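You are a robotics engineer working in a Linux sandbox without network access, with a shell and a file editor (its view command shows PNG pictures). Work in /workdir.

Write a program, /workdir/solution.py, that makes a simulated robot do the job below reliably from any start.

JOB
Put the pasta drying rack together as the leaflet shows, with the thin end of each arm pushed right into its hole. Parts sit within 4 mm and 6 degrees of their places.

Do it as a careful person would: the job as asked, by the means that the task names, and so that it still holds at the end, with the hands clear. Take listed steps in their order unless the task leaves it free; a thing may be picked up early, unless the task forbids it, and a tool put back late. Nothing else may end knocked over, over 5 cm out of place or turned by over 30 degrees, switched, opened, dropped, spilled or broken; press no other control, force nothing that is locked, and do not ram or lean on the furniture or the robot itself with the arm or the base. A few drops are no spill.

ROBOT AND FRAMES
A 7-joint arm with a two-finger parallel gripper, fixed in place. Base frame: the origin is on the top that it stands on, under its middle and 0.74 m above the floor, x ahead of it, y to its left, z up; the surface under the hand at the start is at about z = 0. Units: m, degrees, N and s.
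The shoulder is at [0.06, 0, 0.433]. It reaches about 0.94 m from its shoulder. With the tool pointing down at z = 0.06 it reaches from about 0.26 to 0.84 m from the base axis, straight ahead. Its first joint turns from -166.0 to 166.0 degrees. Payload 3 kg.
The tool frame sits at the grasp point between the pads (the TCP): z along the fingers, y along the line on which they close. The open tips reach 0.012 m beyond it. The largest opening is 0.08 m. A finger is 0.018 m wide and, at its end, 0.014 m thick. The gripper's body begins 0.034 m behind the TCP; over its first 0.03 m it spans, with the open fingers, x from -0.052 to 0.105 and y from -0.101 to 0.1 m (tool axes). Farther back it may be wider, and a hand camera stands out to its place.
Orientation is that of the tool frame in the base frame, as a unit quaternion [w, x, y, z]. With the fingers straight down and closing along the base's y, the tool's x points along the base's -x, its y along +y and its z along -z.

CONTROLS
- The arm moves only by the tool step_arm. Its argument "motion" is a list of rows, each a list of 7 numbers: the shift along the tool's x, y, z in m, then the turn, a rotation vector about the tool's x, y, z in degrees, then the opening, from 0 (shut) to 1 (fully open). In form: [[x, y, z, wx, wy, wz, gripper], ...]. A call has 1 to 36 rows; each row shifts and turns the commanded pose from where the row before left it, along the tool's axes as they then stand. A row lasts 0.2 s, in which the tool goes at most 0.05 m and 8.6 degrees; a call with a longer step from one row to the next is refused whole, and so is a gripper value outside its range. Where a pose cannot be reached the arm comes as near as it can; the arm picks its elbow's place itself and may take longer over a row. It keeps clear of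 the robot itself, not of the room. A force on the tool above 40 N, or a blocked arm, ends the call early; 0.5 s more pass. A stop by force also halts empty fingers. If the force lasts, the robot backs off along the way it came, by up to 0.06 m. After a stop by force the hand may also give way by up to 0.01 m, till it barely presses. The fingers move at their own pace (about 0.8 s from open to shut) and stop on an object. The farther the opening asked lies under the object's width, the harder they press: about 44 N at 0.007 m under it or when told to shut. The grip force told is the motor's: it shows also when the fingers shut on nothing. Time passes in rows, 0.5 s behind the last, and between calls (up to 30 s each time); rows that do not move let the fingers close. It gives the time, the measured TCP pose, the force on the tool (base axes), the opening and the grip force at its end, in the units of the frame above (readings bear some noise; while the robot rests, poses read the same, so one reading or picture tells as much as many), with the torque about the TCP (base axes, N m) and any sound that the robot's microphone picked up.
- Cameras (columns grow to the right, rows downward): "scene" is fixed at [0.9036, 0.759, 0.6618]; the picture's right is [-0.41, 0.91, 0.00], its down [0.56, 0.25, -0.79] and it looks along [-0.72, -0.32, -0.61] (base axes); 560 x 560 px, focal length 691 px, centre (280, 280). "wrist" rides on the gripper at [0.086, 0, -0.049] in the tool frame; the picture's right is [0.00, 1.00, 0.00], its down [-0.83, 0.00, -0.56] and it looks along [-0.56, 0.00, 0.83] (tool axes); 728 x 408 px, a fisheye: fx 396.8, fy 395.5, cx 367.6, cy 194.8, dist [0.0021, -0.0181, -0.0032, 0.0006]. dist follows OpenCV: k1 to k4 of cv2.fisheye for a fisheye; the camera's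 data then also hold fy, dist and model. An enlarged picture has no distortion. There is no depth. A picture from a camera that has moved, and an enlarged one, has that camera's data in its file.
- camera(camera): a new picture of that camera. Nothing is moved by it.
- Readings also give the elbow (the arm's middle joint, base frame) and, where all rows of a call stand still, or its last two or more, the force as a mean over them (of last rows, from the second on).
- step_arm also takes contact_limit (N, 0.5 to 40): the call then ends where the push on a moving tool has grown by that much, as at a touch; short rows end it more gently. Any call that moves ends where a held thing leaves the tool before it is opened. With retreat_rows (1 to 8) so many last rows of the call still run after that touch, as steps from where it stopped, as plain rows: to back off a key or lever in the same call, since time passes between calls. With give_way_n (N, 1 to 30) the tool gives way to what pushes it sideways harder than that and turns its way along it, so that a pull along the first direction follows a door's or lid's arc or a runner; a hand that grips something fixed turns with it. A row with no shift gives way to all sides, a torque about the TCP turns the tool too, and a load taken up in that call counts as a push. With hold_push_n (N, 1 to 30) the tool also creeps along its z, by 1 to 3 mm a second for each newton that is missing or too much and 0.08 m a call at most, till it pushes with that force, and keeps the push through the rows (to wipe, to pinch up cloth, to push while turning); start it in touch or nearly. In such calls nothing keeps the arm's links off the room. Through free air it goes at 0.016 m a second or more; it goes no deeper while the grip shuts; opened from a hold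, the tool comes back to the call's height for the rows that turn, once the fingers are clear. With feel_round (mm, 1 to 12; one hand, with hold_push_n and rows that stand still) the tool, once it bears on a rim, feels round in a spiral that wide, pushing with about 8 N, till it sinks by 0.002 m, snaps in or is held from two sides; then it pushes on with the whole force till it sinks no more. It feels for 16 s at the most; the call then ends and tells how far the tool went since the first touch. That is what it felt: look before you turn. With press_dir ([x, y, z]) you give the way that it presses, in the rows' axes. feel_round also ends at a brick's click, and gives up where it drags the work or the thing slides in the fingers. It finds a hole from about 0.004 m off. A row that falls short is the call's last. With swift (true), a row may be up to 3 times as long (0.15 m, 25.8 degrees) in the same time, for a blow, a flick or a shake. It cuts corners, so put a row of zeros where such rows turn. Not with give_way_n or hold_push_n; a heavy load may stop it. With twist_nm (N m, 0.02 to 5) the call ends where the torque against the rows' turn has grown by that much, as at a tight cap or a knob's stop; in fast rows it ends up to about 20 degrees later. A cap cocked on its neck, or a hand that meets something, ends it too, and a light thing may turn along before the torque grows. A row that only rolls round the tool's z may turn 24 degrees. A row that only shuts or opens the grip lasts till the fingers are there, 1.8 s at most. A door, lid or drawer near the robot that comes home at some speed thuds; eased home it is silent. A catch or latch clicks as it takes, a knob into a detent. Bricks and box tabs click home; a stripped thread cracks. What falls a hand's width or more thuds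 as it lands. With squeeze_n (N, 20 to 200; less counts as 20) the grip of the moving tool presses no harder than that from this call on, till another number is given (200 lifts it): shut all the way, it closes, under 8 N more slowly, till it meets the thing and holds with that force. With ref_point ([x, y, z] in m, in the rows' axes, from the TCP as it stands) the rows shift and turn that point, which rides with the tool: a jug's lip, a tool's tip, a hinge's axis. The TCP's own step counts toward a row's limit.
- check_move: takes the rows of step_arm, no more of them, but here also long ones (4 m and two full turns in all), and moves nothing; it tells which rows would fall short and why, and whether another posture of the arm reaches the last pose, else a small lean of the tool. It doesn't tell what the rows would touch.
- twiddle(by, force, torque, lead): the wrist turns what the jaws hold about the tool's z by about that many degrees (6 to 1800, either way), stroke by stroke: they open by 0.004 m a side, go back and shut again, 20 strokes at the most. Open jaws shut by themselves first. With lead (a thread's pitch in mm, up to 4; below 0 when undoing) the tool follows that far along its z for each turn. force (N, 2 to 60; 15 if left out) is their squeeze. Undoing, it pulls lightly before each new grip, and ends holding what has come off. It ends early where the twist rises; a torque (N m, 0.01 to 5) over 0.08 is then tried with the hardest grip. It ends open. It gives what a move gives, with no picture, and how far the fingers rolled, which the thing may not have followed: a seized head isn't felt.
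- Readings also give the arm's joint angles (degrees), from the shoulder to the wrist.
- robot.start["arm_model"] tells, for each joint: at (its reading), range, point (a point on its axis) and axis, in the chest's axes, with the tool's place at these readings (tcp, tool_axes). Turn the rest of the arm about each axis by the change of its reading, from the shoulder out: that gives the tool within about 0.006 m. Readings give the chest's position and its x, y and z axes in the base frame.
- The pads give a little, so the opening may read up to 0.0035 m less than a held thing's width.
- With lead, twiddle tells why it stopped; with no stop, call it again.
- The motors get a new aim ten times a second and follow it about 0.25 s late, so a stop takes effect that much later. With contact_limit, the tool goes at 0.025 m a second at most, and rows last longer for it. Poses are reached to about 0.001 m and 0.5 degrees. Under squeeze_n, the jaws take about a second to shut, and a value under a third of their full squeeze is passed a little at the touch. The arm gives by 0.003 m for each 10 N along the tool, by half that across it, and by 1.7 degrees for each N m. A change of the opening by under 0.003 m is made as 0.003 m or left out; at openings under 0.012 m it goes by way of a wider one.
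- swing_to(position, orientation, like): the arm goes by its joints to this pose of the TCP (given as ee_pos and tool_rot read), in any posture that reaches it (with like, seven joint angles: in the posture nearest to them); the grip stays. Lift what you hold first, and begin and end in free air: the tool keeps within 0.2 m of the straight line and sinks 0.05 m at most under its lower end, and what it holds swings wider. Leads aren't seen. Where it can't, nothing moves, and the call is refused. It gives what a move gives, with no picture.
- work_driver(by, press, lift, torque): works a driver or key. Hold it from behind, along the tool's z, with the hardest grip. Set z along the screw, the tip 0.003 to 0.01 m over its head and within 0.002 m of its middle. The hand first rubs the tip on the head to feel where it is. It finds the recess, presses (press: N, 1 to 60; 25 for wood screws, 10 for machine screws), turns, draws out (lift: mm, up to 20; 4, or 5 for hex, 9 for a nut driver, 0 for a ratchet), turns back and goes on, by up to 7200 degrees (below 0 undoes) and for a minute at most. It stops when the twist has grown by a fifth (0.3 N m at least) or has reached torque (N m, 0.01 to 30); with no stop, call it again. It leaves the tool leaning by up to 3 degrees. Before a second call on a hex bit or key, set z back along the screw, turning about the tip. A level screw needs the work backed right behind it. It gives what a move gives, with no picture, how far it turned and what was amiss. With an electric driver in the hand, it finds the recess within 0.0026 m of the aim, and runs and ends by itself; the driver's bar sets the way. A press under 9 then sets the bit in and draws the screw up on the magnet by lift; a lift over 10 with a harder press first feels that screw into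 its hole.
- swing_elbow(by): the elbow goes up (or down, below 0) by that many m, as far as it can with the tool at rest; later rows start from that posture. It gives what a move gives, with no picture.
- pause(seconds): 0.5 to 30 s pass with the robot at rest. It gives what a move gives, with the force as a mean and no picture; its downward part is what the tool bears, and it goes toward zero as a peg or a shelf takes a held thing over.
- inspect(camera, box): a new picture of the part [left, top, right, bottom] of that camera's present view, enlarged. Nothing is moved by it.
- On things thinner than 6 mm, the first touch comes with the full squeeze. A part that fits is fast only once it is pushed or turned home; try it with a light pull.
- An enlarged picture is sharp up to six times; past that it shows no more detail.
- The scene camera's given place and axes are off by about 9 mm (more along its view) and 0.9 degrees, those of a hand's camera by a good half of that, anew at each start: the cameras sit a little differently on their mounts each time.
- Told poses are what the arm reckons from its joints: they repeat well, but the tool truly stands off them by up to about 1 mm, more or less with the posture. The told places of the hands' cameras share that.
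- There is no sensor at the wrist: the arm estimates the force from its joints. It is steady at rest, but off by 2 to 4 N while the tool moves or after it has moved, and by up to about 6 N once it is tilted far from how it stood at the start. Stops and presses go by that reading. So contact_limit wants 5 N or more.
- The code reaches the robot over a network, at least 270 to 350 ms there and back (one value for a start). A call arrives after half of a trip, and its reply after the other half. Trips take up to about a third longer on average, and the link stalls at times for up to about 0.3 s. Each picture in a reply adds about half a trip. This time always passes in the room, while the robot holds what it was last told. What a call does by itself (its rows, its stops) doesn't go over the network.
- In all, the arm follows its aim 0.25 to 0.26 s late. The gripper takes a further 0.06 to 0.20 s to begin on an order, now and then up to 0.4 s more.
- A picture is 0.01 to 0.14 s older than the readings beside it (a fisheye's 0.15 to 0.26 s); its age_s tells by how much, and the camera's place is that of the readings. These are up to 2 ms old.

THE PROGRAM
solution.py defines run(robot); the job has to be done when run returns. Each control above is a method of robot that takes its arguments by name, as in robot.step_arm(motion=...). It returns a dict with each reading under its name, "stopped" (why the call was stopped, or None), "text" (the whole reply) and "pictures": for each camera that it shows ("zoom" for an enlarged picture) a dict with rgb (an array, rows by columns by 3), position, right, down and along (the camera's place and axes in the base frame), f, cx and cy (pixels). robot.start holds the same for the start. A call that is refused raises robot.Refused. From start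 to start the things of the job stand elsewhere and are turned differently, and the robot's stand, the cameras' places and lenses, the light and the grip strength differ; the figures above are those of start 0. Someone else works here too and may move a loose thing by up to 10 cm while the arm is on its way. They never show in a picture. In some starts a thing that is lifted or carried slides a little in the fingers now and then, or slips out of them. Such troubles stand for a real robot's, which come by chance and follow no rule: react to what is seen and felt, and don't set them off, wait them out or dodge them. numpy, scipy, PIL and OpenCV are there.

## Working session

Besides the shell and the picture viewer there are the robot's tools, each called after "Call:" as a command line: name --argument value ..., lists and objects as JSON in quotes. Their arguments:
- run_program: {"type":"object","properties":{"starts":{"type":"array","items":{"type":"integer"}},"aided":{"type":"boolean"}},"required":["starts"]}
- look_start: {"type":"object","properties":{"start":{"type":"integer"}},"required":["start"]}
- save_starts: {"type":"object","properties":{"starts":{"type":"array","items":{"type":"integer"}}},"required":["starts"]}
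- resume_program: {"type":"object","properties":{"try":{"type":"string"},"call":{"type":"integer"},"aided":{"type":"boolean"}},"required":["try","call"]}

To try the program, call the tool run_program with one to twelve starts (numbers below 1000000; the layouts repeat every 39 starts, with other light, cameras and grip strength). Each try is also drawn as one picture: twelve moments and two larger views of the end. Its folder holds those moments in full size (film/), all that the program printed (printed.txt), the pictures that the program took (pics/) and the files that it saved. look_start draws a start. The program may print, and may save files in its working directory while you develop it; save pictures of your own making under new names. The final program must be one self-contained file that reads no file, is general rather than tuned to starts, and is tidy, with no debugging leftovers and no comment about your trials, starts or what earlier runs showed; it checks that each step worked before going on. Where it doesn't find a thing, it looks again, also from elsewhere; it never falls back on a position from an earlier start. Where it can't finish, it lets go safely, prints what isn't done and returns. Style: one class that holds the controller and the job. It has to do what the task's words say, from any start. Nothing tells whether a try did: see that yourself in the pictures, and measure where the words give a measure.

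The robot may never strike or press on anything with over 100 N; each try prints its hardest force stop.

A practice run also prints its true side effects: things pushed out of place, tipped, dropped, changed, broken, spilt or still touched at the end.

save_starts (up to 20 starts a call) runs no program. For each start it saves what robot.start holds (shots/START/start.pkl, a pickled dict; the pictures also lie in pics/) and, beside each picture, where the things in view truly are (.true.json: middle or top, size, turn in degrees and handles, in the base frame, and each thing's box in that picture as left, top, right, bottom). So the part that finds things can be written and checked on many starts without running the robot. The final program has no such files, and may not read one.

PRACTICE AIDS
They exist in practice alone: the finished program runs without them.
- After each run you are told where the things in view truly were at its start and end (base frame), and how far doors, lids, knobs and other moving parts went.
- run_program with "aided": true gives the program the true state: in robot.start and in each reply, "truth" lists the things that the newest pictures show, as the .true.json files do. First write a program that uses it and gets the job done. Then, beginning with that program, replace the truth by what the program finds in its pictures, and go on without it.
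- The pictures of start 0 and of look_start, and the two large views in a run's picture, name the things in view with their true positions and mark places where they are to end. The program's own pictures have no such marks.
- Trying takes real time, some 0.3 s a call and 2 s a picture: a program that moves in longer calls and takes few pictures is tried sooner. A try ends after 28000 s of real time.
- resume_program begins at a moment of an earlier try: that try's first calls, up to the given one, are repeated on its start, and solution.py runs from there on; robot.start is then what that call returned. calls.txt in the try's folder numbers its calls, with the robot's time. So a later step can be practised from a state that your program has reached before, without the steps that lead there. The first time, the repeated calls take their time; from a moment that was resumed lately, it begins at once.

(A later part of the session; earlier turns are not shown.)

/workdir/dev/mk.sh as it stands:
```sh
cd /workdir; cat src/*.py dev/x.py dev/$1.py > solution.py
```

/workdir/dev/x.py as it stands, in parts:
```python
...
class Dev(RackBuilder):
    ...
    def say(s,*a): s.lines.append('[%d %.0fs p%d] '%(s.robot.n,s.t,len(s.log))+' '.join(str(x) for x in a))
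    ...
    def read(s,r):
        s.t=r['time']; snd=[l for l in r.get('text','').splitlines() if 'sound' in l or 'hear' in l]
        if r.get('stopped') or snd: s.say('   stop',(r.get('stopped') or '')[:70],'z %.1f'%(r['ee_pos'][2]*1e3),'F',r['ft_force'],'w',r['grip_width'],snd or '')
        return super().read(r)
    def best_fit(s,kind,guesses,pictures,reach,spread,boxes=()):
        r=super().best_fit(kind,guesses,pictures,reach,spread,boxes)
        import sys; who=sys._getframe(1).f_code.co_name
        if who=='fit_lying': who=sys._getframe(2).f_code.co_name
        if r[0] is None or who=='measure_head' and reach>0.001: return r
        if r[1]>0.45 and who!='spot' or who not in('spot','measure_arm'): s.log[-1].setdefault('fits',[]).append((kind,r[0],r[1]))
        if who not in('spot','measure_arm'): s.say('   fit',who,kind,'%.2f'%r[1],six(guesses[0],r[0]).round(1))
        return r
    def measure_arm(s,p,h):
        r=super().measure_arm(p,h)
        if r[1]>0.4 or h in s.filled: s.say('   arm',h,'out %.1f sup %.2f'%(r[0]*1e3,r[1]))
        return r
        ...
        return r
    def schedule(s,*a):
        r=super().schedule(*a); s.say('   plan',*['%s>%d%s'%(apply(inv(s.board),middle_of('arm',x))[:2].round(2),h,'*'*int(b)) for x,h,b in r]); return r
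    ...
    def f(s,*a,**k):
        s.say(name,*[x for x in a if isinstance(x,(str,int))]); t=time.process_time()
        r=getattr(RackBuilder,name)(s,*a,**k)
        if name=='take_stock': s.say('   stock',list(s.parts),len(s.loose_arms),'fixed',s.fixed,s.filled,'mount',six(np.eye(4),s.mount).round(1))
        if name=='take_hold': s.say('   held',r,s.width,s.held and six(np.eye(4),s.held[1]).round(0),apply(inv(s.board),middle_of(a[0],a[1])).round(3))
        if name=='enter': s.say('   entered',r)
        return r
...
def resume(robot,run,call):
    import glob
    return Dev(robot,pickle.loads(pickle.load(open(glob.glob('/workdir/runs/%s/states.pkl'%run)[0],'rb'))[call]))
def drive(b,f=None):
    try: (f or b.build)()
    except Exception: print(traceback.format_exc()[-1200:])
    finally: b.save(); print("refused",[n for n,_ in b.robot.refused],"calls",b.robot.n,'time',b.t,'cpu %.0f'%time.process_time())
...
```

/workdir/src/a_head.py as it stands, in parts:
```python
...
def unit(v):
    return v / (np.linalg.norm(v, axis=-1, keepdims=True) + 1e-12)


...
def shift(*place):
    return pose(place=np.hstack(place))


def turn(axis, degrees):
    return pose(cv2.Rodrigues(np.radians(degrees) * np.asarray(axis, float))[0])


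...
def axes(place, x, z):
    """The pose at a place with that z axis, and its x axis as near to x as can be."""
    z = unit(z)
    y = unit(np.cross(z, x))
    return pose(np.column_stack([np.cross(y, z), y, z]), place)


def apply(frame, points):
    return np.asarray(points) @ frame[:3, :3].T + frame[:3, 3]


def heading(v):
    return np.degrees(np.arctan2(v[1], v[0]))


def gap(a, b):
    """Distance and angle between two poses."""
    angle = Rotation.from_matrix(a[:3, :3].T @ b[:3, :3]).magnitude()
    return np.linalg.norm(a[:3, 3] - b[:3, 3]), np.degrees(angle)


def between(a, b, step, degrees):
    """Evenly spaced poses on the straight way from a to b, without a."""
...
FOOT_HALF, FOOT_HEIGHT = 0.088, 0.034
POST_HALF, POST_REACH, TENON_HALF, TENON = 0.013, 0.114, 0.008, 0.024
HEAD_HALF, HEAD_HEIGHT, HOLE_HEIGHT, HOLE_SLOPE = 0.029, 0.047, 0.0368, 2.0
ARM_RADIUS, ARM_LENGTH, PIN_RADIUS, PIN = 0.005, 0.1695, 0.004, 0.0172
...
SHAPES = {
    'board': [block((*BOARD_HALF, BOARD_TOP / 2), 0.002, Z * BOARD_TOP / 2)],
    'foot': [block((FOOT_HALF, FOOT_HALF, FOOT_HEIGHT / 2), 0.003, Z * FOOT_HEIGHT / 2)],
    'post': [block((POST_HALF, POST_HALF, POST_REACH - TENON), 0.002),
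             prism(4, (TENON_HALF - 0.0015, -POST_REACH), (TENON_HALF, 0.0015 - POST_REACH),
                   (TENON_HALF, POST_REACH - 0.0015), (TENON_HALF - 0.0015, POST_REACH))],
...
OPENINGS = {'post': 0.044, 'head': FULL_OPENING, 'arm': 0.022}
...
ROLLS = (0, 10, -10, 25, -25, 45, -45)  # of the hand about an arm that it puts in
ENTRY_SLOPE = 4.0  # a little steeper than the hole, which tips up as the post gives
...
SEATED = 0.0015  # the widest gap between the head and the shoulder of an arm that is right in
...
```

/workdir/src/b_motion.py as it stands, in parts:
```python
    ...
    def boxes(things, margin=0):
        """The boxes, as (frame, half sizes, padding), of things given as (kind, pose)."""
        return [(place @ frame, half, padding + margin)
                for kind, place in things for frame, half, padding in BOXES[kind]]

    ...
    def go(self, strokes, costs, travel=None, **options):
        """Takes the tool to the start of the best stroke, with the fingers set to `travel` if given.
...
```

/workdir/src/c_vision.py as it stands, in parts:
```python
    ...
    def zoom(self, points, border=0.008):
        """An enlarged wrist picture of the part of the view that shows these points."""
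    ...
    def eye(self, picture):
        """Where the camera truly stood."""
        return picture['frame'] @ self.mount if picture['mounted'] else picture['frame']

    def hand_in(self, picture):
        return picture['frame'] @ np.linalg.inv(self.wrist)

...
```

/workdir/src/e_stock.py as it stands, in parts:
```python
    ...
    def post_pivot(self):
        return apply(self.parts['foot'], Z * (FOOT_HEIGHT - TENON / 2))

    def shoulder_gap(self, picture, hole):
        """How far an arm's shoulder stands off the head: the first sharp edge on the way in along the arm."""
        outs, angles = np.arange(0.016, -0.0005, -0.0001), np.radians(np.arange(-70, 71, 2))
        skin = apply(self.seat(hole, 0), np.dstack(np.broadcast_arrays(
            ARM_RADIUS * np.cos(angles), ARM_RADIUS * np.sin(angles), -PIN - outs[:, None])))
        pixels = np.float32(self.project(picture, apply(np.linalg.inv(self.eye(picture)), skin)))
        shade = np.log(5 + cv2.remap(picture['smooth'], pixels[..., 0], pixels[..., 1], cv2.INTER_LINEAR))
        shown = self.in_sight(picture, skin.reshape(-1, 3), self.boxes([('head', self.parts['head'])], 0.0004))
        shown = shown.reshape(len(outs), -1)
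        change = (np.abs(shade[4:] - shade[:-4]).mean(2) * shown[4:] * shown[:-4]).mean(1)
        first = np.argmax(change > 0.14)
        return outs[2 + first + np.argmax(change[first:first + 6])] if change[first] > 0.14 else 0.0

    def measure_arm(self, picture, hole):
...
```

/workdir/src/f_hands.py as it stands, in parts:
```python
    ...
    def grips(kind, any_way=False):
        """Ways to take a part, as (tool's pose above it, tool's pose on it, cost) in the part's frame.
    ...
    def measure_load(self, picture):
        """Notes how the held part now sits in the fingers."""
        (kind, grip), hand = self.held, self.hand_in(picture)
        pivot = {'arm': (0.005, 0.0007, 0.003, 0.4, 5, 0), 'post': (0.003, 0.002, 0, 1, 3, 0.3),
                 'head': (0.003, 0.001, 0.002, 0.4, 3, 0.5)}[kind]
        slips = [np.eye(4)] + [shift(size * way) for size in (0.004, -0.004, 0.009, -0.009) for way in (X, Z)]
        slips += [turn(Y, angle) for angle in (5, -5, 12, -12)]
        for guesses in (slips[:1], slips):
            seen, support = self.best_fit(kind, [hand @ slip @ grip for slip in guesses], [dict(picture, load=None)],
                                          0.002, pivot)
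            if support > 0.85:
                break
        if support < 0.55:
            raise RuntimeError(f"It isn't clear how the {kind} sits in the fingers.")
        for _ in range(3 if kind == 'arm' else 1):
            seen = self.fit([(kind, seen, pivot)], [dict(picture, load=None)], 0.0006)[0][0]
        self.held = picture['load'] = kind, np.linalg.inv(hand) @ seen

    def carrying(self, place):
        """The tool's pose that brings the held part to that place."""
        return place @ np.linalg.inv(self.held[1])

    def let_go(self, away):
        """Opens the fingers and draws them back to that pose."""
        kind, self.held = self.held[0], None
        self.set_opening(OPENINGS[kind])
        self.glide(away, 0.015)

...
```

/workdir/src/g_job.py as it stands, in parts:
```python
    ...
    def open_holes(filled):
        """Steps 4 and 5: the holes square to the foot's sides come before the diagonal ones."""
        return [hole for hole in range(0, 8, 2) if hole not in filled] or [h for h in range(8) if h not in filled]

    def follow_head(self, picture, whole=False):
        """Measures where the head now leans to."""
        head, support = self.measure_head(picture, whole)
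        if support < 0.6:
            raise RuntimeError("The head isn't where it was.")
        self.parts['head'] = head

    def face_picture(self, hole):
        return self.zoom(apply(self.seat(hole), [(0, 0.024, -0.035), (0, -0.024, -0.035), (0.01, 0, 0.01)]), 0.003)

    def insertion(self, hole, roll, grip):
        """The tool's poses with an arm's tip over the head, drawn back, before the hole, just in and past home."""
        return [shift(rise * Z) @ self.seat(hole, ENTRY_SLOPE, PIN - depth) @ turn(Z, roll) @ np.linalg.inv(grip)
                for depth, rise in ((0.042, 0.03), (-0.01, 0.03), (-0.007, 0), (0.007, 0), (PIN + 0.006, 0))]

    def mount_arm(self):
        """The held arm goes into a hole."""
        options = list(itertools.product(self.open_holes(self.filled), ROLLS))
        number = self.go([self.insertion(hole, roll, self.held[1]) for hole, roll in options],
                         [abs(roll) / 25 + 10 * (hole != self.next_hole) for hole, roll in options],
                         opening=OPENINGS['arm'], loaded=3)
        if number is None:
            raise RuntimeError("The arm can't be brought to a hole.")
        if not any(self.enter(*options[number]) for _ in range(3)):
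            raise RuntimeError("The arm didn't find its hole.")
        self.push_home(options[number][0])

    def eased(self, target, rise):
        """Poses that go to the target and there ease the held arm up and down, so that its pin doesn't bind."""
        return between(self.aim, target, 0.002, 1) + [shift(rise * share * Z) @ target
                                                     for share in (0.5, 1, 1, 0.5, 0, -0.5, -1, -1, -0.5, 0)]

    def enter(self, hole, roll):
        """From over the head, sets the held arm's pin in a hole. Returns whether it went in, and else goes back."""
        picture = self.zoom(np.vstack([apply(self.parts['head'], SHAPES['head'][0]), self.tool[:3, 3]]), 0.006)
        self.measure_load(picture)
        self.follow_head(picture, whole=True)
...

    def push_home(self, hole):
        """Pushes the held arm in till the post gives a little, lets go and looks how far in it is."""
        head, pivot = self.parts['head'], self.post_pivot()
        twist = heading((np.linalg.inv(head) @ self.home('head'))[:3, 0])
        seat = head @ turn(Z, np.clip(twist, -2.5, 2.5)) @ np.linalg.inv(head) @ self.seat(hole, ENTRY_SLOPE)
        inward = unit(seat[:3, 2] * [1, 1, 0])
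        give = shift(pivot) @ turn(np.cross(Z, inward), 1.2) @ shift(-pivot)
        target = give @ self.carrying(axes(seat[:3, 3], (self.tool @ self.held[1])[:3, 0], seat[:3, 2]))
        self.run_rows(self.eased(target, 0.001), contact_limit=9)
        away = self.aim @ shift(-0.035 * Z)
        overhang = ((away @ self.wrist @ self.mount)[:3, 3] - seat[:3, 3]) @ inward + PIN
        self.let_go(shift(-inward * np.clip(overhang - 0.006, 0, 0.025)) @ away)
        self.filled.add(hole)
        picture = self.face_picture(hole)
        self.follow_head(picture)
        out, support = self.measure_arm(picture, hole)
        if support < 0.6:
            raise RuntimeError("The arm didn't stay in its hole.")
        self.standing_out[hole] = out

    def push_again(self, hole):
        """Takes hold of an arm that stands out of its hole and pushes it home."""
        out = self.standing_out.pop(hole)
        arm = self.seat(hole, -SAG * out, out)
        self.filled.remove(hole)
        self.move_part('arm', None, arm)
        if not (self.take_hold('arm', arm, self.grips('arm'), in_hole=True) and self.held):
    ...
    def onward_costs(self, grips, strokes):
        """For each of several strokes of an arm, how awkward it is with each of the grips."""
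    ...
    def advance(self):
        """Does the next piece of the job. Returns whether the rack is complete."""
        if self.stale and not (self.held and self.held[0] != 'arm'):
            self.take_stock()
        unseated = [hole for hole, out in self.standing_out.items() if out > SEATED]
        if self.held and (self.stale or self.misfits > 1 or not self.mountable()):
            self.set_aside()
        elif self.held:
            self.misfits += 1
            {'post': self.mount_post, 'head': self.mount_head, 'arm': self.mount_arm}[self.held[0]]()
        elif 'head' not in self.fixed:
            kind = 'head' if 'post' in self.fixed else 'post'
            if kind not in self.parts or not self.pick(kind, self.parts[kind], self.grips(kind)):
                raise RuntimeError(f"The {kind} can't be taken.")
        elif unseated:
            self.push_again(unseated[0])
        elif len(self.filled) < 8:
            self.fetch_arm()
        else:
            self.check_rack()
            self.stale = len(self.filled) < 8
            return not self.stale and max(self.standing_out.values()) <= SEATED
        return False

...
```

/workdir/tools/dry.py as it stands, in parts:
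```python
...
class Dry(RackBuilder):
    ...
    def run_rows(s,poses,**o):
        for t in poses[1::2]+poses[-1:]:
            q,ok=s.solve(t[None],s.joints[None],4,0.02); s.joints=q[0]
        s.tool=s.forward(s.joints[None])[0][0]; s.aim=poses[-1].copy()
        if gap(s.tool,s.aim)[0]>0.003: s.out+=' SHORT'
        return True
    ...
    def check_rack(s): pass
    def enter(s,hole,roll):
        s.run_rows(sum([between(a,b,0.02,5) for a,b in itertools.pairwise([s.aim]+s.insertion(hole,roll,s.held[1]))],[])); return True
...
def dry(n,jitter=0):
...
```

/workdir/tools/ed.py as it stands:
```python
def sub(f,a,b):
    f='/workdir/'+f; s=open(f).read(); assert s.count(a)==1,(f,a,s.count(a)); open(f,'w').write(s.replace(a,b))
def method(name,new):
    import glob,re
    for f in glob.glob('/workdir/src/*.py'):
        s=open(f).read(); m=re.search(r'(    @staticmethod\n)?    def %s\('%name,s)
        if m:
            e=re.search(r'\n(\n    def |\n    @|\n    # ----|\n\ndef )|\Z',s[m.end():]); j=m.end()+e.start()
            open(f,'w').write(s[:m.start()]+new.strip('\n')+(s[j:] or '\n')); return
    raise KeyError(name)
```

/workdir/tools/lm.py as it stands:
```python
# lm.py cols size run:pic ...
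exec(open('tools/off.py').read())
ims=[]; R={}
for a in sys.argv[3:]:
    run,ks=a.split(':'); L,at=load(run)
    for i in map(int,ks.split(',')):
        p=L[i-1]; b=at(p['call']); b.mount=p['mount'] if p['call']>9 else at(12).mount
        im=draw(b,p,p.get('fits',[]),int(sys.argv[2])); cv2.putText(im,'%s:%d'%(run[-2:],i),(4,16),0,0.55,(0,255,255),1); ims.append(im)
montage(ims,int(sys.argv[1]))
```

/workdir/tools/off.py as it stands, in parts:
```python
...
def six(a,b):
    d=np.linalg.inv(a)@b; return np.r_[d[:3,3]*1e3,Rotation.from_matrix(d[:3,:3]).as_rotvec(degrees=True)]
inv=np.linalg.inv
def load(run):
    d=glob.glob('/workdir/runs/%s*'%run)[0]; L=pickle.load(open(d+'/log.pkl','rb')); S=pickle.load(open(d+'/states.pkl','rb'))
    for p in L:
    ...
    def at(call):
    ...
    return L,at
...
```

```bash
cd /workdir && cat > /tmp/e.py <<'E'
exec(open('tools/ed.py').read())
method('measure_head','''
    def measure_head(self, picture, hole=None):
        """The head's pose on the post, which has some play, and how well it fits the picture.

        A picture of one hole's face doesn't tell the head's height, and there it may be pushed far along that hole.
        """
        home = self.home('head')
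        head = self.parts['head'] if 'head' in self.fixed else home
        grid = [np.array([x, y, 0]) for x, y in itertools.product((0, 1, -1), repeat=2)]
        if hole is None:
            head, offsets = shift(Z * (home[2, 3] - head[2, 3])) @ head, [0.004 * way for way in grid]
        else:
            offsets = [0.003 * k * turn(Z, 45 * hole)[:3, 0] for k in sorted(range(-4, 5), key=abs)]
        masks = self.boxes([('arm', self.seat(filled) @ shift(-PIN * Z)) for filled in self.filled])
        for reach in (0.002, 0.0006, 0.0006):
            spread = (0.003, 0.003, 0.0007 if hole is None and reach < 0.001 else 0.0001, 0.1, 0.1, 2)
            head, support = self.best_fit('head', [head @ shift(way) for way in offsets], [picture], reach, spread, masks)
            offsets = [0.0012 * way for way in grid]
        return axes(head[:3, 3], head[:3, 0], head[:3, 3] - self.post_pivot()), support
''')
sub('src/e_stock.py','''        change = (np.abs(shade[4:] - shade[:-4]).mean(2) * shown[4:] * shown[:-4]).mean(1)
        first = np.argmax(change > 0.14)
        return outs[2 + first + np.argmax(change[first:first + 6])] if change[first] > 0.14 else 0.0
''','''        bend = (np.abs(shade[8:] - 2 * shade[4:-4] + shade[:-8]).mean(2) * shown[8:] * shown[:-8]).mean(1)
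        return outs[8 + np.argmax(bend > 0.19)] if bend.max() > 0.19 else 0.0
''')
sub('src/e_stock.py','the first sharp edge on the way in along the arm."""','the first edge on the way in that is too sharp for a shadow."""')
sub('src/f_hands.py','''        slips = [np.eye(4)] + [shift(size * way) for size in (0.004, -0.004, 0.009, -0.009) for way in (X, Z)]
        slips += [turn(Y, angle) for angle in (5, -5, 12, -12)]
        for guesses in (slips[:1], slips):
            seen, support = self.best_fit(kind, [hand @ slip @ grip for slip in guesses], [dict(picture, load=None)],
                                          0.002, pivot)
            if support > 0.85:
                break
''','''        swings = [turn(Y, angle) for angle in sorted(range(-36, 37, 4), key=abs)]
        slides = [np.eye(4)] + [shift(size * way) for size in (0.004, -0.004, 0.009, -0.009) for way in (X, Z)]
        for slips in (slides[:1], swings + slides, slides, swings):
            seen, support = self.best_fit(kind, [hand @ slip @ grip for slip in slips], [dict(picture, load=None)],
                                          0.002, pivot)
            if support > 0.85:
                break
            grip = np.linalg.inv(hand) @ seen if len(slips) > 1 else grip
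''')
method('follow_head','''
    def follow_head(self, picture, hole=None):
        """Measures where the head now leans to."""
        head, support = self.measure_head(picture, hole)
        if support < 0.6:
            raise RuntimeError("The head isn't where it was.")
        self.parts['head'] = head
''')
method('mount_arm','''
    def mount_arm(self):
        """The held arm goes into a hole, unless it has swung in the fingers so that another way is needed."""
        options, grip = list(itertools.product(self.open_holes(self.filled), ROLLS)), self.held[1]
        number = self.go([self.insertion(hole, roll, grip) for hole, roll in options],
                         [abs(roll) / 25 + 10 * (hole != self.next_hole) for hole, roll in options],
                         opening=OPENINGS['arm'], loaded=3)
        if number is None:
            raise RuntimeError("The arm can't be brought to a hole.")
        hole, roll = options[number]
        for rise in (0, -0.001, 0.001):
            picture = self.zoom(np.vstack([apply(self.parts['head'], SHAPES['head'][0]), self.tool[:3, 3]]), 0.006)
            self.measure_load(picture)
            if gap(grip, self.held[1])[1] > 6:
                return
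            self.follow_head(picture)
            if self.enter(hole, roll, rise):
                self.push_home(hole)
                return
        raise RuntimeError("The arm didn't find its hole.")
''')
method('enter','''
    def pin_depth(self, hole):
        """How far the held arm's pin is in a hole, wherever it has pushed the head; 0 if that doesn't show."""
        head, support = self.measure_head(self.face_picture(hole), hole)
        seat = head @ np.linalg.inv(self.parts['head']) @ self.seat(hole)
        return (np.linalg.inv(seat) @ self.tool @ self.held[1])[2, 3] + PIN if support > 0.6 else 0

    def enter(self, hole, roll, rise):
        """From over the head, sets the held arm's pin in a hole. Returns whether it went in, and else goes back.

        A pin that rests on the rim tips the post through its play, and the hole rises with that. A pin
        that the head follows on the way back is in after all.
        """
        over, back, before, just_in, further = (shift(rise * Z) @ p for p in self.insertion(hole, roll, self.held[1]))
        self.run_rows(between(self.aim, back, 0.015, 4) + between(back, before, 0.01, 4) + [before])
        for target, enough in ((just_in, 0.0035), (shift(0.0015 * Z) @ further, 0.0035), (before, 0.001)):
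            self.run_rows(self.eased(target, 0.0015), contact_limit=9)
            if self.pin_depth(hole) > enough:
                return True
        self.run_rows(between(self.aim, back, 0.01, 4) + between(back, over, 0.015, 4) + [over])
        return False
''')
method('insertion','''
    def insertion(self, hole, roll, grip):
        """The tool's poses with an arm's tip over the head, drawn back, before the hole, just in, further and past home."""
        return [shift(rise * Z) @ self.seat(hole, ENTRY_SLOPE, PIN - depth) @ turn(Z, roll) @ np.linalg.inv(grip)
                for depth, rise in ((0.042, 0.03), (-0.01, 0.03), (-0.007, 0), (0.007, 0), (0.011, 0), (PIN + 0.007, 0))]
''')
sub('src/g_job.py','''        over, back, before, just_in, further = (shift(rise * Z) @ p for p in self.insertion(hole, roll, self.held[1]))
''','''        over, back, before, just_in, further, _ = shift(rise * Z) @ self.insertion(hole, roll, self.held[1])
''')
method('push_home','''
    def push_home(self, hole):
        """Pushes the held arm in till the post has given all it can, lets go and looks how far in it is."""
        head = self.parts['head']
        twist = heading((np.linalg.inv(head) @ self.home('head'))[:3, 0])
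        seat = head @ turn(Z, np.clip(twist, -2.5, 2.5)) @ np.linalg.inv(head) @ self.seat(hole, ENTRY_SLOPE)
        inward = unit(seat[:3, 2] * [1, 1, 0])
        pivot = apply(self.parts['foot'], Z * FOOT_HEIGHT) + POST_HALF * inward
        lean = np.degrees((head - self.home('head'))[:3, 3] @ inward / (head[2, 3] - pivot[2]))
        target = self.carrying(axes(seat[:3, 3], (self.tool @ self.held[1])[:3, 0], seat[:3, 2]))
        for angle, rise in ((1.3, 0.001), (1.9, 0.0015), (2.3, 0.002)):
            give = shift(pivot) @ turn(np.cross(Z, inward), angle - np.clip(lean - 0.5, 0, 1)) @ shift(-pivot)
            self.run_rows(self.eased(give @ target, rise), contact_limit=9)
            if self.pin_depth(hole) > PIN - SEATED:
                break
        away = self.aim @ shift(-0.035 * Z)
        overhang = ((away @ self.wrist @ self.mount)[:3, 3] - seat[:3, 3]) @ inward + PIN
        self.let_go(shift(-inward * np.clip(overhang - 0.006, 0, 0.025)) @ away)
        self.filled.add(hole)
        picture = self.face_picture(hole)
        self.follow_head(picture, hole)
        out, support = self.measure_arm(picture, hole)
        if support < 0.6:
            raise RuntimeError("The arm didn't stay in its hole.")
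        self.standing_out[hole] = out
''')
sub('src/g_job.py','self.misfits > 1','self.misfits > 2')
sub('dev/x.py','''    def schedule(s,*a):''','''    def pin_depth(s,h):
        r=super().pin_depth(h); s.say('   depth %.1f'%(r*1e3)); return r
    def schedule(s,*a):''')
sub('dev/x.py',"who=='measure_head' and reach>0.001: return r","who=='measure_head' and reach>0.001: s.second=False; return r\n        if who=='measure_head' and not s.second: s.second=True; return r")
sub('tools/dry.py','def enter(s,hole,roll):','def zoom(s,*a): pass\n    def follow_head(s,*a): pass\n    def enter(s,hole,roll,rise):')
E
python3 /tmp/e.py; cat > /tmp/a.py <<'E'
exec(open('tools/off.py').read())
for run,cases in {'023_start46':[(15,None),(17,None),(16,2),(18,2),(20,2),(27,2)],'023_start44':[(33,6),(28,6)],'023_start56':[(60,3),(30,'L'),(35,'L'),(40,'L'),(42,'L'),(64,None)]}.items():
    L,at=load(run)
    for i,h in cases:
        p=L[i-1]; b=at(p['call']); b.mount=p['mount']; t=time.time()
        if h=='L':
            b.held=p['load']; g=b.held[1]
            try: b.measure_load(p); print(run,i,six(g,b.held[1]).round(1),'%.1fs'%(time.time()-t))
            except RuntimeError as e: print(run,i,e)
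            continue
        head,sup=b.measure_head(p,h); print(run,i,h,six(b.home('head'),head).round(1),'%.2f %.1fs'%(sup,time.time()-t))
        if i in(27,33,60): b.parts['head']=head; print('   arm',b.measure_arm(p,h))
E
python3 /tmp/a.py; tail -n +23 out/dry0.txt | cut -c1-200
```

```text
023_start46 15 None [ 0.   0.3 -0.2 -0.1  0.   0. ] 1.23 0.4s
023_start46 17 None [-0.1  0.2 -0.2 -0.1 -0.   0. ] 1.26 0.7s
023_start46 16 2 [ 0.2 -7.3  0.2  2.2  0.1 -0.1] 1.66 1.0s
023_start46 18 2 [-0.2 -7.2  0.2  2.1 -0.  -0.1] 1.67 0.8s
023_start46 20 2 [ 0.1 -7.8  0.1  2.3  0.  -0.1] 1.64 0.9s
023_start46 27 2 [-0.4  0.8  0.1 -0.2 -0.1 -0.1] 1.76 1.0s
   arm (0.0, np.float64(0.9800703784809068))
023_start44 33 6 [ 1.1 -0.7  0.5  0.2  0.3 -0.5] 1.23 0.8s
   arm (0.0, np.float64(0.947913492791736))
023_start44 28 6 [ 2.1  5.6 -0.  -1.7  0.6  0.3] 0.89 0.7s
023_start56 60 3 [-1.6 -0.   0.5  0.  -0.5  0.2] 1.71 0.8s
   arm (0.0, np.float64(0.9880041908721603))
023_start56 30 [28.4  0.5 -8.3 -0.3 28.9  0.1] 0.5s
023_start56 35 [28.7  0.3 -9.7 -0.1 31.   0. ] 0.5s
023_start56 40 [24.1  0.2 -7.6 -0.1 26.7  0. ] 0.4s
023_start56 42 [ 9.2  0.3 -0.5 -0.2  8.8 -0. ] 0.0s
023_start56 64 None [-0.9 -1.  -0.2  0.3 -0.3  0.1] 1.36 0.5s
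22 8  (28,-4)~[22,-30,0] (-14,-4)>2 (14,-4)>4 (19,-4)>6 (23,-4)>0 (-19,-4)>1 (-23,-4)>3 (-28,-4)>5 (22,-29)>7 42s
23 8  (28,-4)~[-27,-20,180] (-14,-4)>2 (23,-4)>4 (19,-4)>6 (14,-4)>0 (-28,-4)>3 (-23,-4)>5 (-19,-4)>7 (-26,-20)>1 49s
24 8  (-14,-4)>2 (-23,-4)>4 (18,-4)>6 (14,-4)>0 (-18,-4)>1 (-28,-4)>5 (23,-4)>7 (27,-4)>3 21s
25 8  (14,-4)>2 (18,-4)>6 (-14,-4)>0 (-19,-4)>4 (-23,-4)>1 (-27,-4)>5 (23,-4)>3 (27,-4) !The arm can't be brought to a hole. !The arm can't be brought to a hole.~[-9,-34,180] (-8,-34)>7 21s
26 8  (-23,-4)~[14,-30,135] (-28,-4)~[0,-34,0] (14,-4)~[-5,-30,0] (28,-4)~[-22,-34,180] (-14,-4)>6 (-19,-4)>2 (23,-4)>0 (19,-4)>4 (0,-34)>3 (-4,-29)>1 (13,-29)>5 (-22,-34)>7 66s
27 8  (28,-4)~[27,-30,0] (-14,-4)>2 (14,-4)>4 (18,-4)>6 (23,-4)>0 (-18,-4)>1 (-23,-4)>3 (-28,-4)>5 (26,-29)>7 42s
28 8  (-23,-4)~[22,-25,0] (-28,-4)~[18,-30,0] (-18,-4)>2 (-14,-4)>6 (19,-4)>4 (14,-4)>0 (23,-4)>5 (28,-4)>1 (22,-25)>3 (17,-29)>7 50s
```

```bash
cd /workdir && cat > /tmp/e.py <<'E'
exec(open('tools/ed.py').read())
method('hole_costs','''
    def hole_costs(self, grips):
        """For each empty hole, how awkward it is to put an arm in with each of the grips."""
        filled, costs = self.filled, {}
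        for hole in set(range(8)) - filled:
            self.filled = filled | {0, 2, 4, 6} if hole % 2 else filled
            by_roll = self.onward_costs(grips, [self.insertion(hole, roll, np.eye(4)) for roll in ROLLS])
            costs[hole] = (by_roll + np.abs(ROLLS)[:, None] / 25).min(0)
        self.filled = filled
        return costs
''')
E
python3 /tmp/e.py; cat > dev/g1.py <<'E'
def run(robot):
    b=resume(robot,'023_start50',187); drive(b)
E
sh dev/mk.sh g1; tail -n +30 out/dry0.txt | cut -c1-200
```

```text
(no output)
```

Call:
resume_program --try "023_start50" --call 187 --aided true

```text
start 50: the program ran to its end; ended at 800 s after 152 calls; force stops 0; side effects: none; picture: runs/025_start50/film.png
truly, at the start (base frame, m): rack foot middle [0.565, 0.221, 0.029], turned -139.0 degrees; rack post middle [0.795, 0.215, 0.025], turned -55.0 degrees; rack head middle [0.642, 0.05, 0.036], turned -60.0 degrees; rack arm middle [0.677, 0.312, 0.029], turned 131.0 degrees; rack arm middle [0.711, 0.341, 0.029], turned 131.0 degrees; rack arm middle [0.746, 0.37, 0.029], turned 131.0 degrees; rack arm middle [0.78, 0.4, 0.029], turned 131.0 degrees; rack arm middle [0.458, 0.122, 0.029], turned 131.0 degrees; rack arm middle [0.424, 0.093, 0.029], turned 131.0 degrees; rack arm middle [0.39, 0.063, 0.029], turned 131.0 degrees; rack arm middle [0.355, 0.034, 0.029], turned 131.0 degrees; drying rack board middle [0.597, 0.183, 0.014], turned -139.0 degrees; green t-shirt middle [0.666, -0.158, 0.032], its own corners (two of the hem, then the upper outer ends) [[0.607, -0.106, 0.001], [0.664, -0.151, 0.001], [0.632, -0.263, 0.001], [0.682, -0.065, 0.001]], the middle of its top edge [0.71, -0.233, 0.005], 21% lying open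; drying rack leaflet middle [0.94, 0.12, 0.133], turned -135.0 degrees
truly, at the end (base frame, m): rack foot middle [0.565, 0.221, 0.029], turned -139.0 degrees; rack post middle [0.564, 0.221, 0.136], turned 131.0 degrees; rack head middle [0.565, 0.221, 0.25], turned -49.0 degrees; rack arm middle [0.504, 0.297, 0.262], turned 128.0 degrees; rack arm middle [0.631, 0.149, 0.262], turned -48.0 degrees; rack arm middle [0.663, 0.214, 0.262], turned -4.0 degrees; rack arm middle [0.557, 0.123, 0.262], turned -95.0 degrees; rack arm middle [0.639, 0.285, 0.262], turned 41.0 degrees; rack arm middle [0.492, 0.156, 0.262], turned -139.0 degrees; rack arm middle [0.573, 0.318, 0.262], turned 85.0 degrees; rack arm middle [0.467, 0.229, 0.262], turned 175.0 degrees; drying rack board middle [0.597, 0.183, 0.014], turned -139.0 degrees
[216] The arm didn't find its hole.
The rack is put together.
refused [] calls 339 time 799.6 cpu 58
```

```bash
cd /workdir && grep -E "enter|depth|push_|SETB|  arm " runs/025_start50/trace.txt | cut -d']' -f2 | tr -s ' ' | tr '\n' ';' | cut -c1-1500; head -12 runs/025_start50/trace.txt | cut -c1-120; python3 tools/lm.py 4 380 025_start50:1,2,3,4,6,7,10,11
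```

```text
 enter 0 -10 0; depth 0.2; depth 0.6; depth -6.6; entered False; enter 0 -10; depth -1.0; depth 2.9; depth -5.2; entered False; enter 0 -10; depth -0.6; depth 0.0; depth -7.2; entered False; SETBACK The arm didn't find its hole.; arm 2 out 0.0 sup 0.96; arm 4 out 0.0 sup 0.98; arm 6 out 0.0 sup 0.95; enter 0 -10 0; depth 7.1; entered True; push_home 0; depth 15.2; depth 14.8; depth 14.8; arm 0 out 0.0 sup 0.99; enter 5 0 0; depth 8.2; entered True; push_home 5; depth 16.4; arm 5 out 0.0 sup 0.98; enter 7 0 0; depth 8.7; entered True; push_home 7; depth 15.1; depth 14.3; depth 14.2; arm 7 out 0.0 sup 0.99; enter 1 0 0; depth 8.1; entered True; push_home 1; depth 15.3; depth 14.9; depth 14.5; arm 1 out 0.0 sup 0.98; enter 3 0 0; depth 7.2; entered True; push_home 3; depth 15.0; depth 14.9; depth 14.6; arm 3 out 0.0 sup 0.99; arm 0 out 0.0 sup 0.96; arm 1 out 0.0 sup 0.98; arm 2 out 0.0 sup 0.94; arm 3 out 0.0 sup 0.97; arm 4 out 0.0 sup 0.95; arm 5 out 0.0 sup 0.94; arm 6 out 0.0 sup 0.22; arm 7 out 0.0 sup 0.91; arm 0 out 0.0 sup 0.98; arm 1 out 0.0 sup 0.99; arm 2 out 0.0 sup 0.96; arm 3 out 0.0 sup 0.99; arm 4 out 0.0 sup 0.98; arm 5 out 0.0 sup 0.97; arm 6 out 0.0 sup 0.93; arm 7 out 0.0 sup 0.90;
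[187 431s p0] mount_arm
[190 437s p1]    fit measure_load arm 0.98 [ 0.8  0.3 -1.4 -0.   0.6 -0. ]
[190 437s p1]    fit measure_head head 1.36 [-0. -0.  0. -0.  0.  0.]
[190 437s p1] enter 0 -10 0
[193 445s p2]    fit measure_head head 1.77 [ 0.   0.   0.1  0.  -0.1  0. ]
[193 445s p2]    depth 0.2
[195 450s p3]    fit measure_head head 1.52 [ 0.   0.   0.1  0.  -0.1 -0. ]
[195 450s p3]    depth 0.6
[197 456s p4]    fit measure_head head 1.76 [-0.  -0.   0.1  0.   0.  -0. ]
[197 456s p4]    depth -6.6
[198 460s p4]    entered False
[199 460s p5]    fit measure_load arm 0.99 [-0.  -0.1  0.   0.1  0.  -0. ]
```

View /workdir/out/a.png

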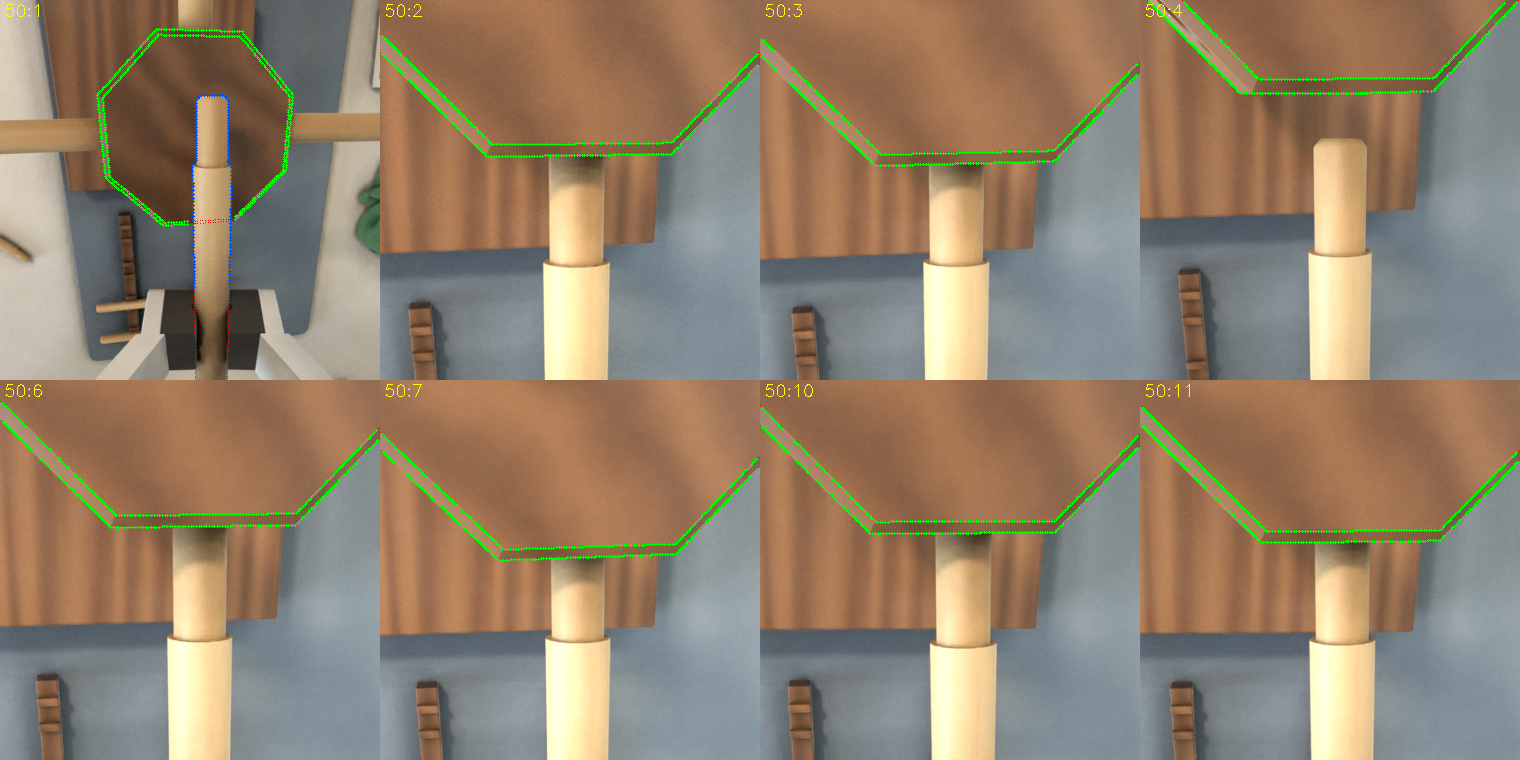

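```bash
cd /workdir && cat > /tmp/e.py <<'E'
exec(open('tools/ed.py').read())
sub('src/e_stock.py','''        return axes(head[:3, 3], head[:3, 0], head[:3, 3] - self.post_pivot()), support
''','''        top = apply(head, Z * HEAD_HEIGHT)
        return axes(top, head[:3, 0], top - self.post_pivot()) @ shift(-Z * HEAD_HEIGHT), support
''')
E
python3 /tmp/e.py; cat > /tmp/a.py <<'E'
exec(open('tools/off.py').read())
import re
for run in ['025_start50','023_start55','022_start39','023_start44','023_start40']:
    T=open('runs/'+run+'/trace.txt').read().splitlines(); L,at=load(run); out=[]
    for i,l in enumerate(T):
        m=re.match(r'\[(\d+) \d+s p(\d+)\] enter (\d) (-?\d+)',l)
        if m:
            b=at(int(m[1])); h=int(m[3]); k=int(m[2])-(run[:3]>='025')
            p,q=L[k],L[k+1]; b.mount=p['mount']; f={k:v for k,v,_ in p.get('fits',[])}
            res=[x for x in T[i:i+12] if 'entered' in x or 'SETBACK' in x][0]
            if 'entered' not in res: continue
            g=inv(b.hand_in(p))@f['arm']; b.parts['head']=b.measure_head(p)[0]; rest=b.seat(h); z0=b.parts['head'][2,3]
            b.parts['head']=b.measure_head(q,h)[0]; t=six(b.seat(h),b.hand_in(q)@g); t0=six(rest,b.hand_in(q)@g); ax=(inv(b.seat(h))@b.hand_in(q)@g)[:3,2]
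            out.append('%s%s r%s z%.1f: rest(up %.1f lat %.1f) now(lat %.1f d %.1f yaw %.1f)'%(h,'' if 'True' in res else 'X',m[4],z0*1e3-226,t0[0],t0[1],t[1],t[2]+17.2,np.degrees(ax[1])))
    print(run,*out,sep='\n  ')
E
python3 /tmp/a.py
```

```text
025_start50
  0X r-10 z0.8: rest(up 0.1 lat 1.8) now(lat 1.3 d 1.3 yaw 0.4)
  0X r-10 z1.1: rest(up -1.8 lat 1.8) now(lat 1.4 d 0.5 yaw 0.4)
  0X r-10 z1.0: rest(up 0.9 lat 1.9) now(lat 1.5 d 1.0 yaw -0.1)
  0 r-10 z1.1: rest(up -0.5 lat 1.0) now(lat 0.4 d 7.3 yaw -0.0)
  5 r0 z0.8: rest(up -0.7 lat 0.7) now(lat 0.5 d 8.4 yaw 0.0)
  7 r0 z0.7: rest(up -0.4 lat 1.1) now(lat 0.2 d 8.7 yaw 0.5)
  1 r0 z0.7: rest(up -0.6 lat 1.1) now(lat 0.6 d 7.9 yaw 1.2)
  3 r0 z0.2: rest(up -0.8 lat 0.9) now(lat 0.6 d 7.2 yaw 0.3)
023_start55
  2 r0 z0.6: rest(up -0.5 lat 1.0) now(lat 0.5 d 6.5 yaw 0.5)
  6 r0 z0.1: rest(up -0.6 lat 0.5) now(lat 0.4 d 6.1 yaw 0.1)
  0 r0 z0.4: rest(up -0.7 lat 0.8) now(lat 0.4 d 6.7 yaw 0.6)
  4X r0 z0.5: rest(up -0.8 lat 1.5) now(lat 1.2 d 1.9 yaw -0.3)
  4X r0 z0.3: rest(up -0.5 lat 1.8) now(lat 1.2 d 2.1 yaw 1.6)
  4X r0 z0.3: rest(up -0.4 lat 1.9) now(lat 1.3 d 2.2 yaw 0.6)
  4 r0 z0.9: rest(up -0.4 lat 0.9) now(lat 0.6 d 5.5 yaw -0.6)
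  1 r0 z0.3: rest(up -1.0 lat 0.7) now(lat 0.6 d 7.2 yaw 0.5)
  3 r0 z0.2: rest(up -0.2 lat 1.1) now(lat 0.7 d 7.2 yaw 0.3)
  5 r-10 z0.7: rest(up 0.1 lat 0.9) now(lat 0.6 d 6.1 yaw -1.2)
  7 r0 z0.5: rest(up 0.4 lat 0.9) now(lat 0.4 d 7.2 yaw 1.5)
022_start39
  2 r0 z0.1: rest(up -0.3 lat -1.1) now(lat -0.5 d 7.6 yaw -0.3)
  6X r0 z0.3: rest(up 1.6 lat 0.8) now(lat 0.9 d 2.0 yaw 0.1)
  6 r0 z0.3: rest(up 0.1 lat -0.1) now(lat -0.0 d 6.5 yaw 0.1)
  0 r0 z0.1: rest(up -0.4 lat -0.7) now(lat -0.3 d 6.5 yaw 0.0)
  4X r0 z0.2: rest(up 0.3 lat -0.9) now(lat -0.5 d 2.2 yaw -0.5)
  4X r0 z0.3: rest(up 0.2 lat -1.2) now(lat -0.7 d 2.1 yaw -0.5)
  4 r0 z0.2: rest(up -0.6 lat -1.0) now(lat -0.4 d 8.0 yaw -0.1)
  1 r0 z0.5: rest(up -0.8 lat -0.4) now(lat -0.2 d 6.9 yaw -1.1)
  3 r0 z0.1: rest(up -0.1 lat -1.0) now(lat -0.2 d 7.4 yaw -0.2)
  7 r0 z0.2: rest(up -0.9 lat 0.2) now(lat 0.2 d 6.9 yaw -0.0)
  5 r-10 z0.3: rest(up -0.4 lat -0.1) now(lat -0.1 d 7.2 yaw 0.3)
023_start44
  2 r0 z0.1: rest(up -0.2 lat -0.3) now(lat -0.3 d 8.2 yaw -0.1)
  6X r0 z0.2: rest(up -0.5 lat 2.0) now(lat 1.8 d 0.7 yaw 0.5)
  6X r0 z0.4: rest(up 0.3 lat 1.8) now(lat 1.5 d 1.0 yaw 0.5)
  6 r0 z0.7: rest(up 0.4 lat 1.6) now(lat 0.5 d 8.1 yaw 0.6)
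  4 r-10 z0.4: rest(up 0.0 lat 0.5) now(lat 0.3 d 8.1 yaw 0.1)
  0 r0 z0.1: rest(up -0.3 lat 0.1) now(lat 0.3 d 7.2 yaw -0.1)
  3 r0 z0.3: rest(up -0.5 lat 0.4) now(lat 0.4 d 9.0 yaw 0.0)
  1 r0 z-0.1: rest(up -0.4 lat -0.3) now(lat 0.5 d 6.7 yaw -0.9)
  5 r10 z0.5: rest(up -0.3 lat 1.5) now(lat 0.7 d 8.1 yaw 2.1)
  7 r0 z0.0: rest(up -0.2 lat 1.2) now(lat 0.6 d 6.5 yaw 0.5)
023_start40
  2 r0 z0.1: rest(up -0.4 lat -0.4) now(lat -0.0 d 7.8 yaw -0.2)
  4 r0 z0.3: rest(up -0.4 lat 0.9) now(lat 0.5 d 8.4 yaw 0.5)
  6X r0 z0.6: rest(up -1.1 lat 0.9) now(lat 0.1 d 2.8 yaw 1.0)
  6 r0 z0.4: rest(up -0.4 lat 1.1) now(lat 0.5 d 7.3 yaw 1.5)
  0 r0 z0.5: rest(up -0.2 lat -0.2) now(lat 0.3 d 7.0 yaw -1.4)
  1 r0 z0.3: rest(up -0.7 lat 0.6) now(lat 0.5 d 7.6 yaw 0.6)
  3 r0 z0.6: rest(up -0.9 lat 0.1) now(lat -0.4 d 8.0 yaw 0.5)
  5 r0 z0.8: rest(up -0.3 lat 0.7) now(lat 0.2 d 7.8 yaw -0.2)
  7 r0 z0.4: rest(up -1.4 lat 0.1) now(lat 0.1 d 6.5 yaw -0.4)
```

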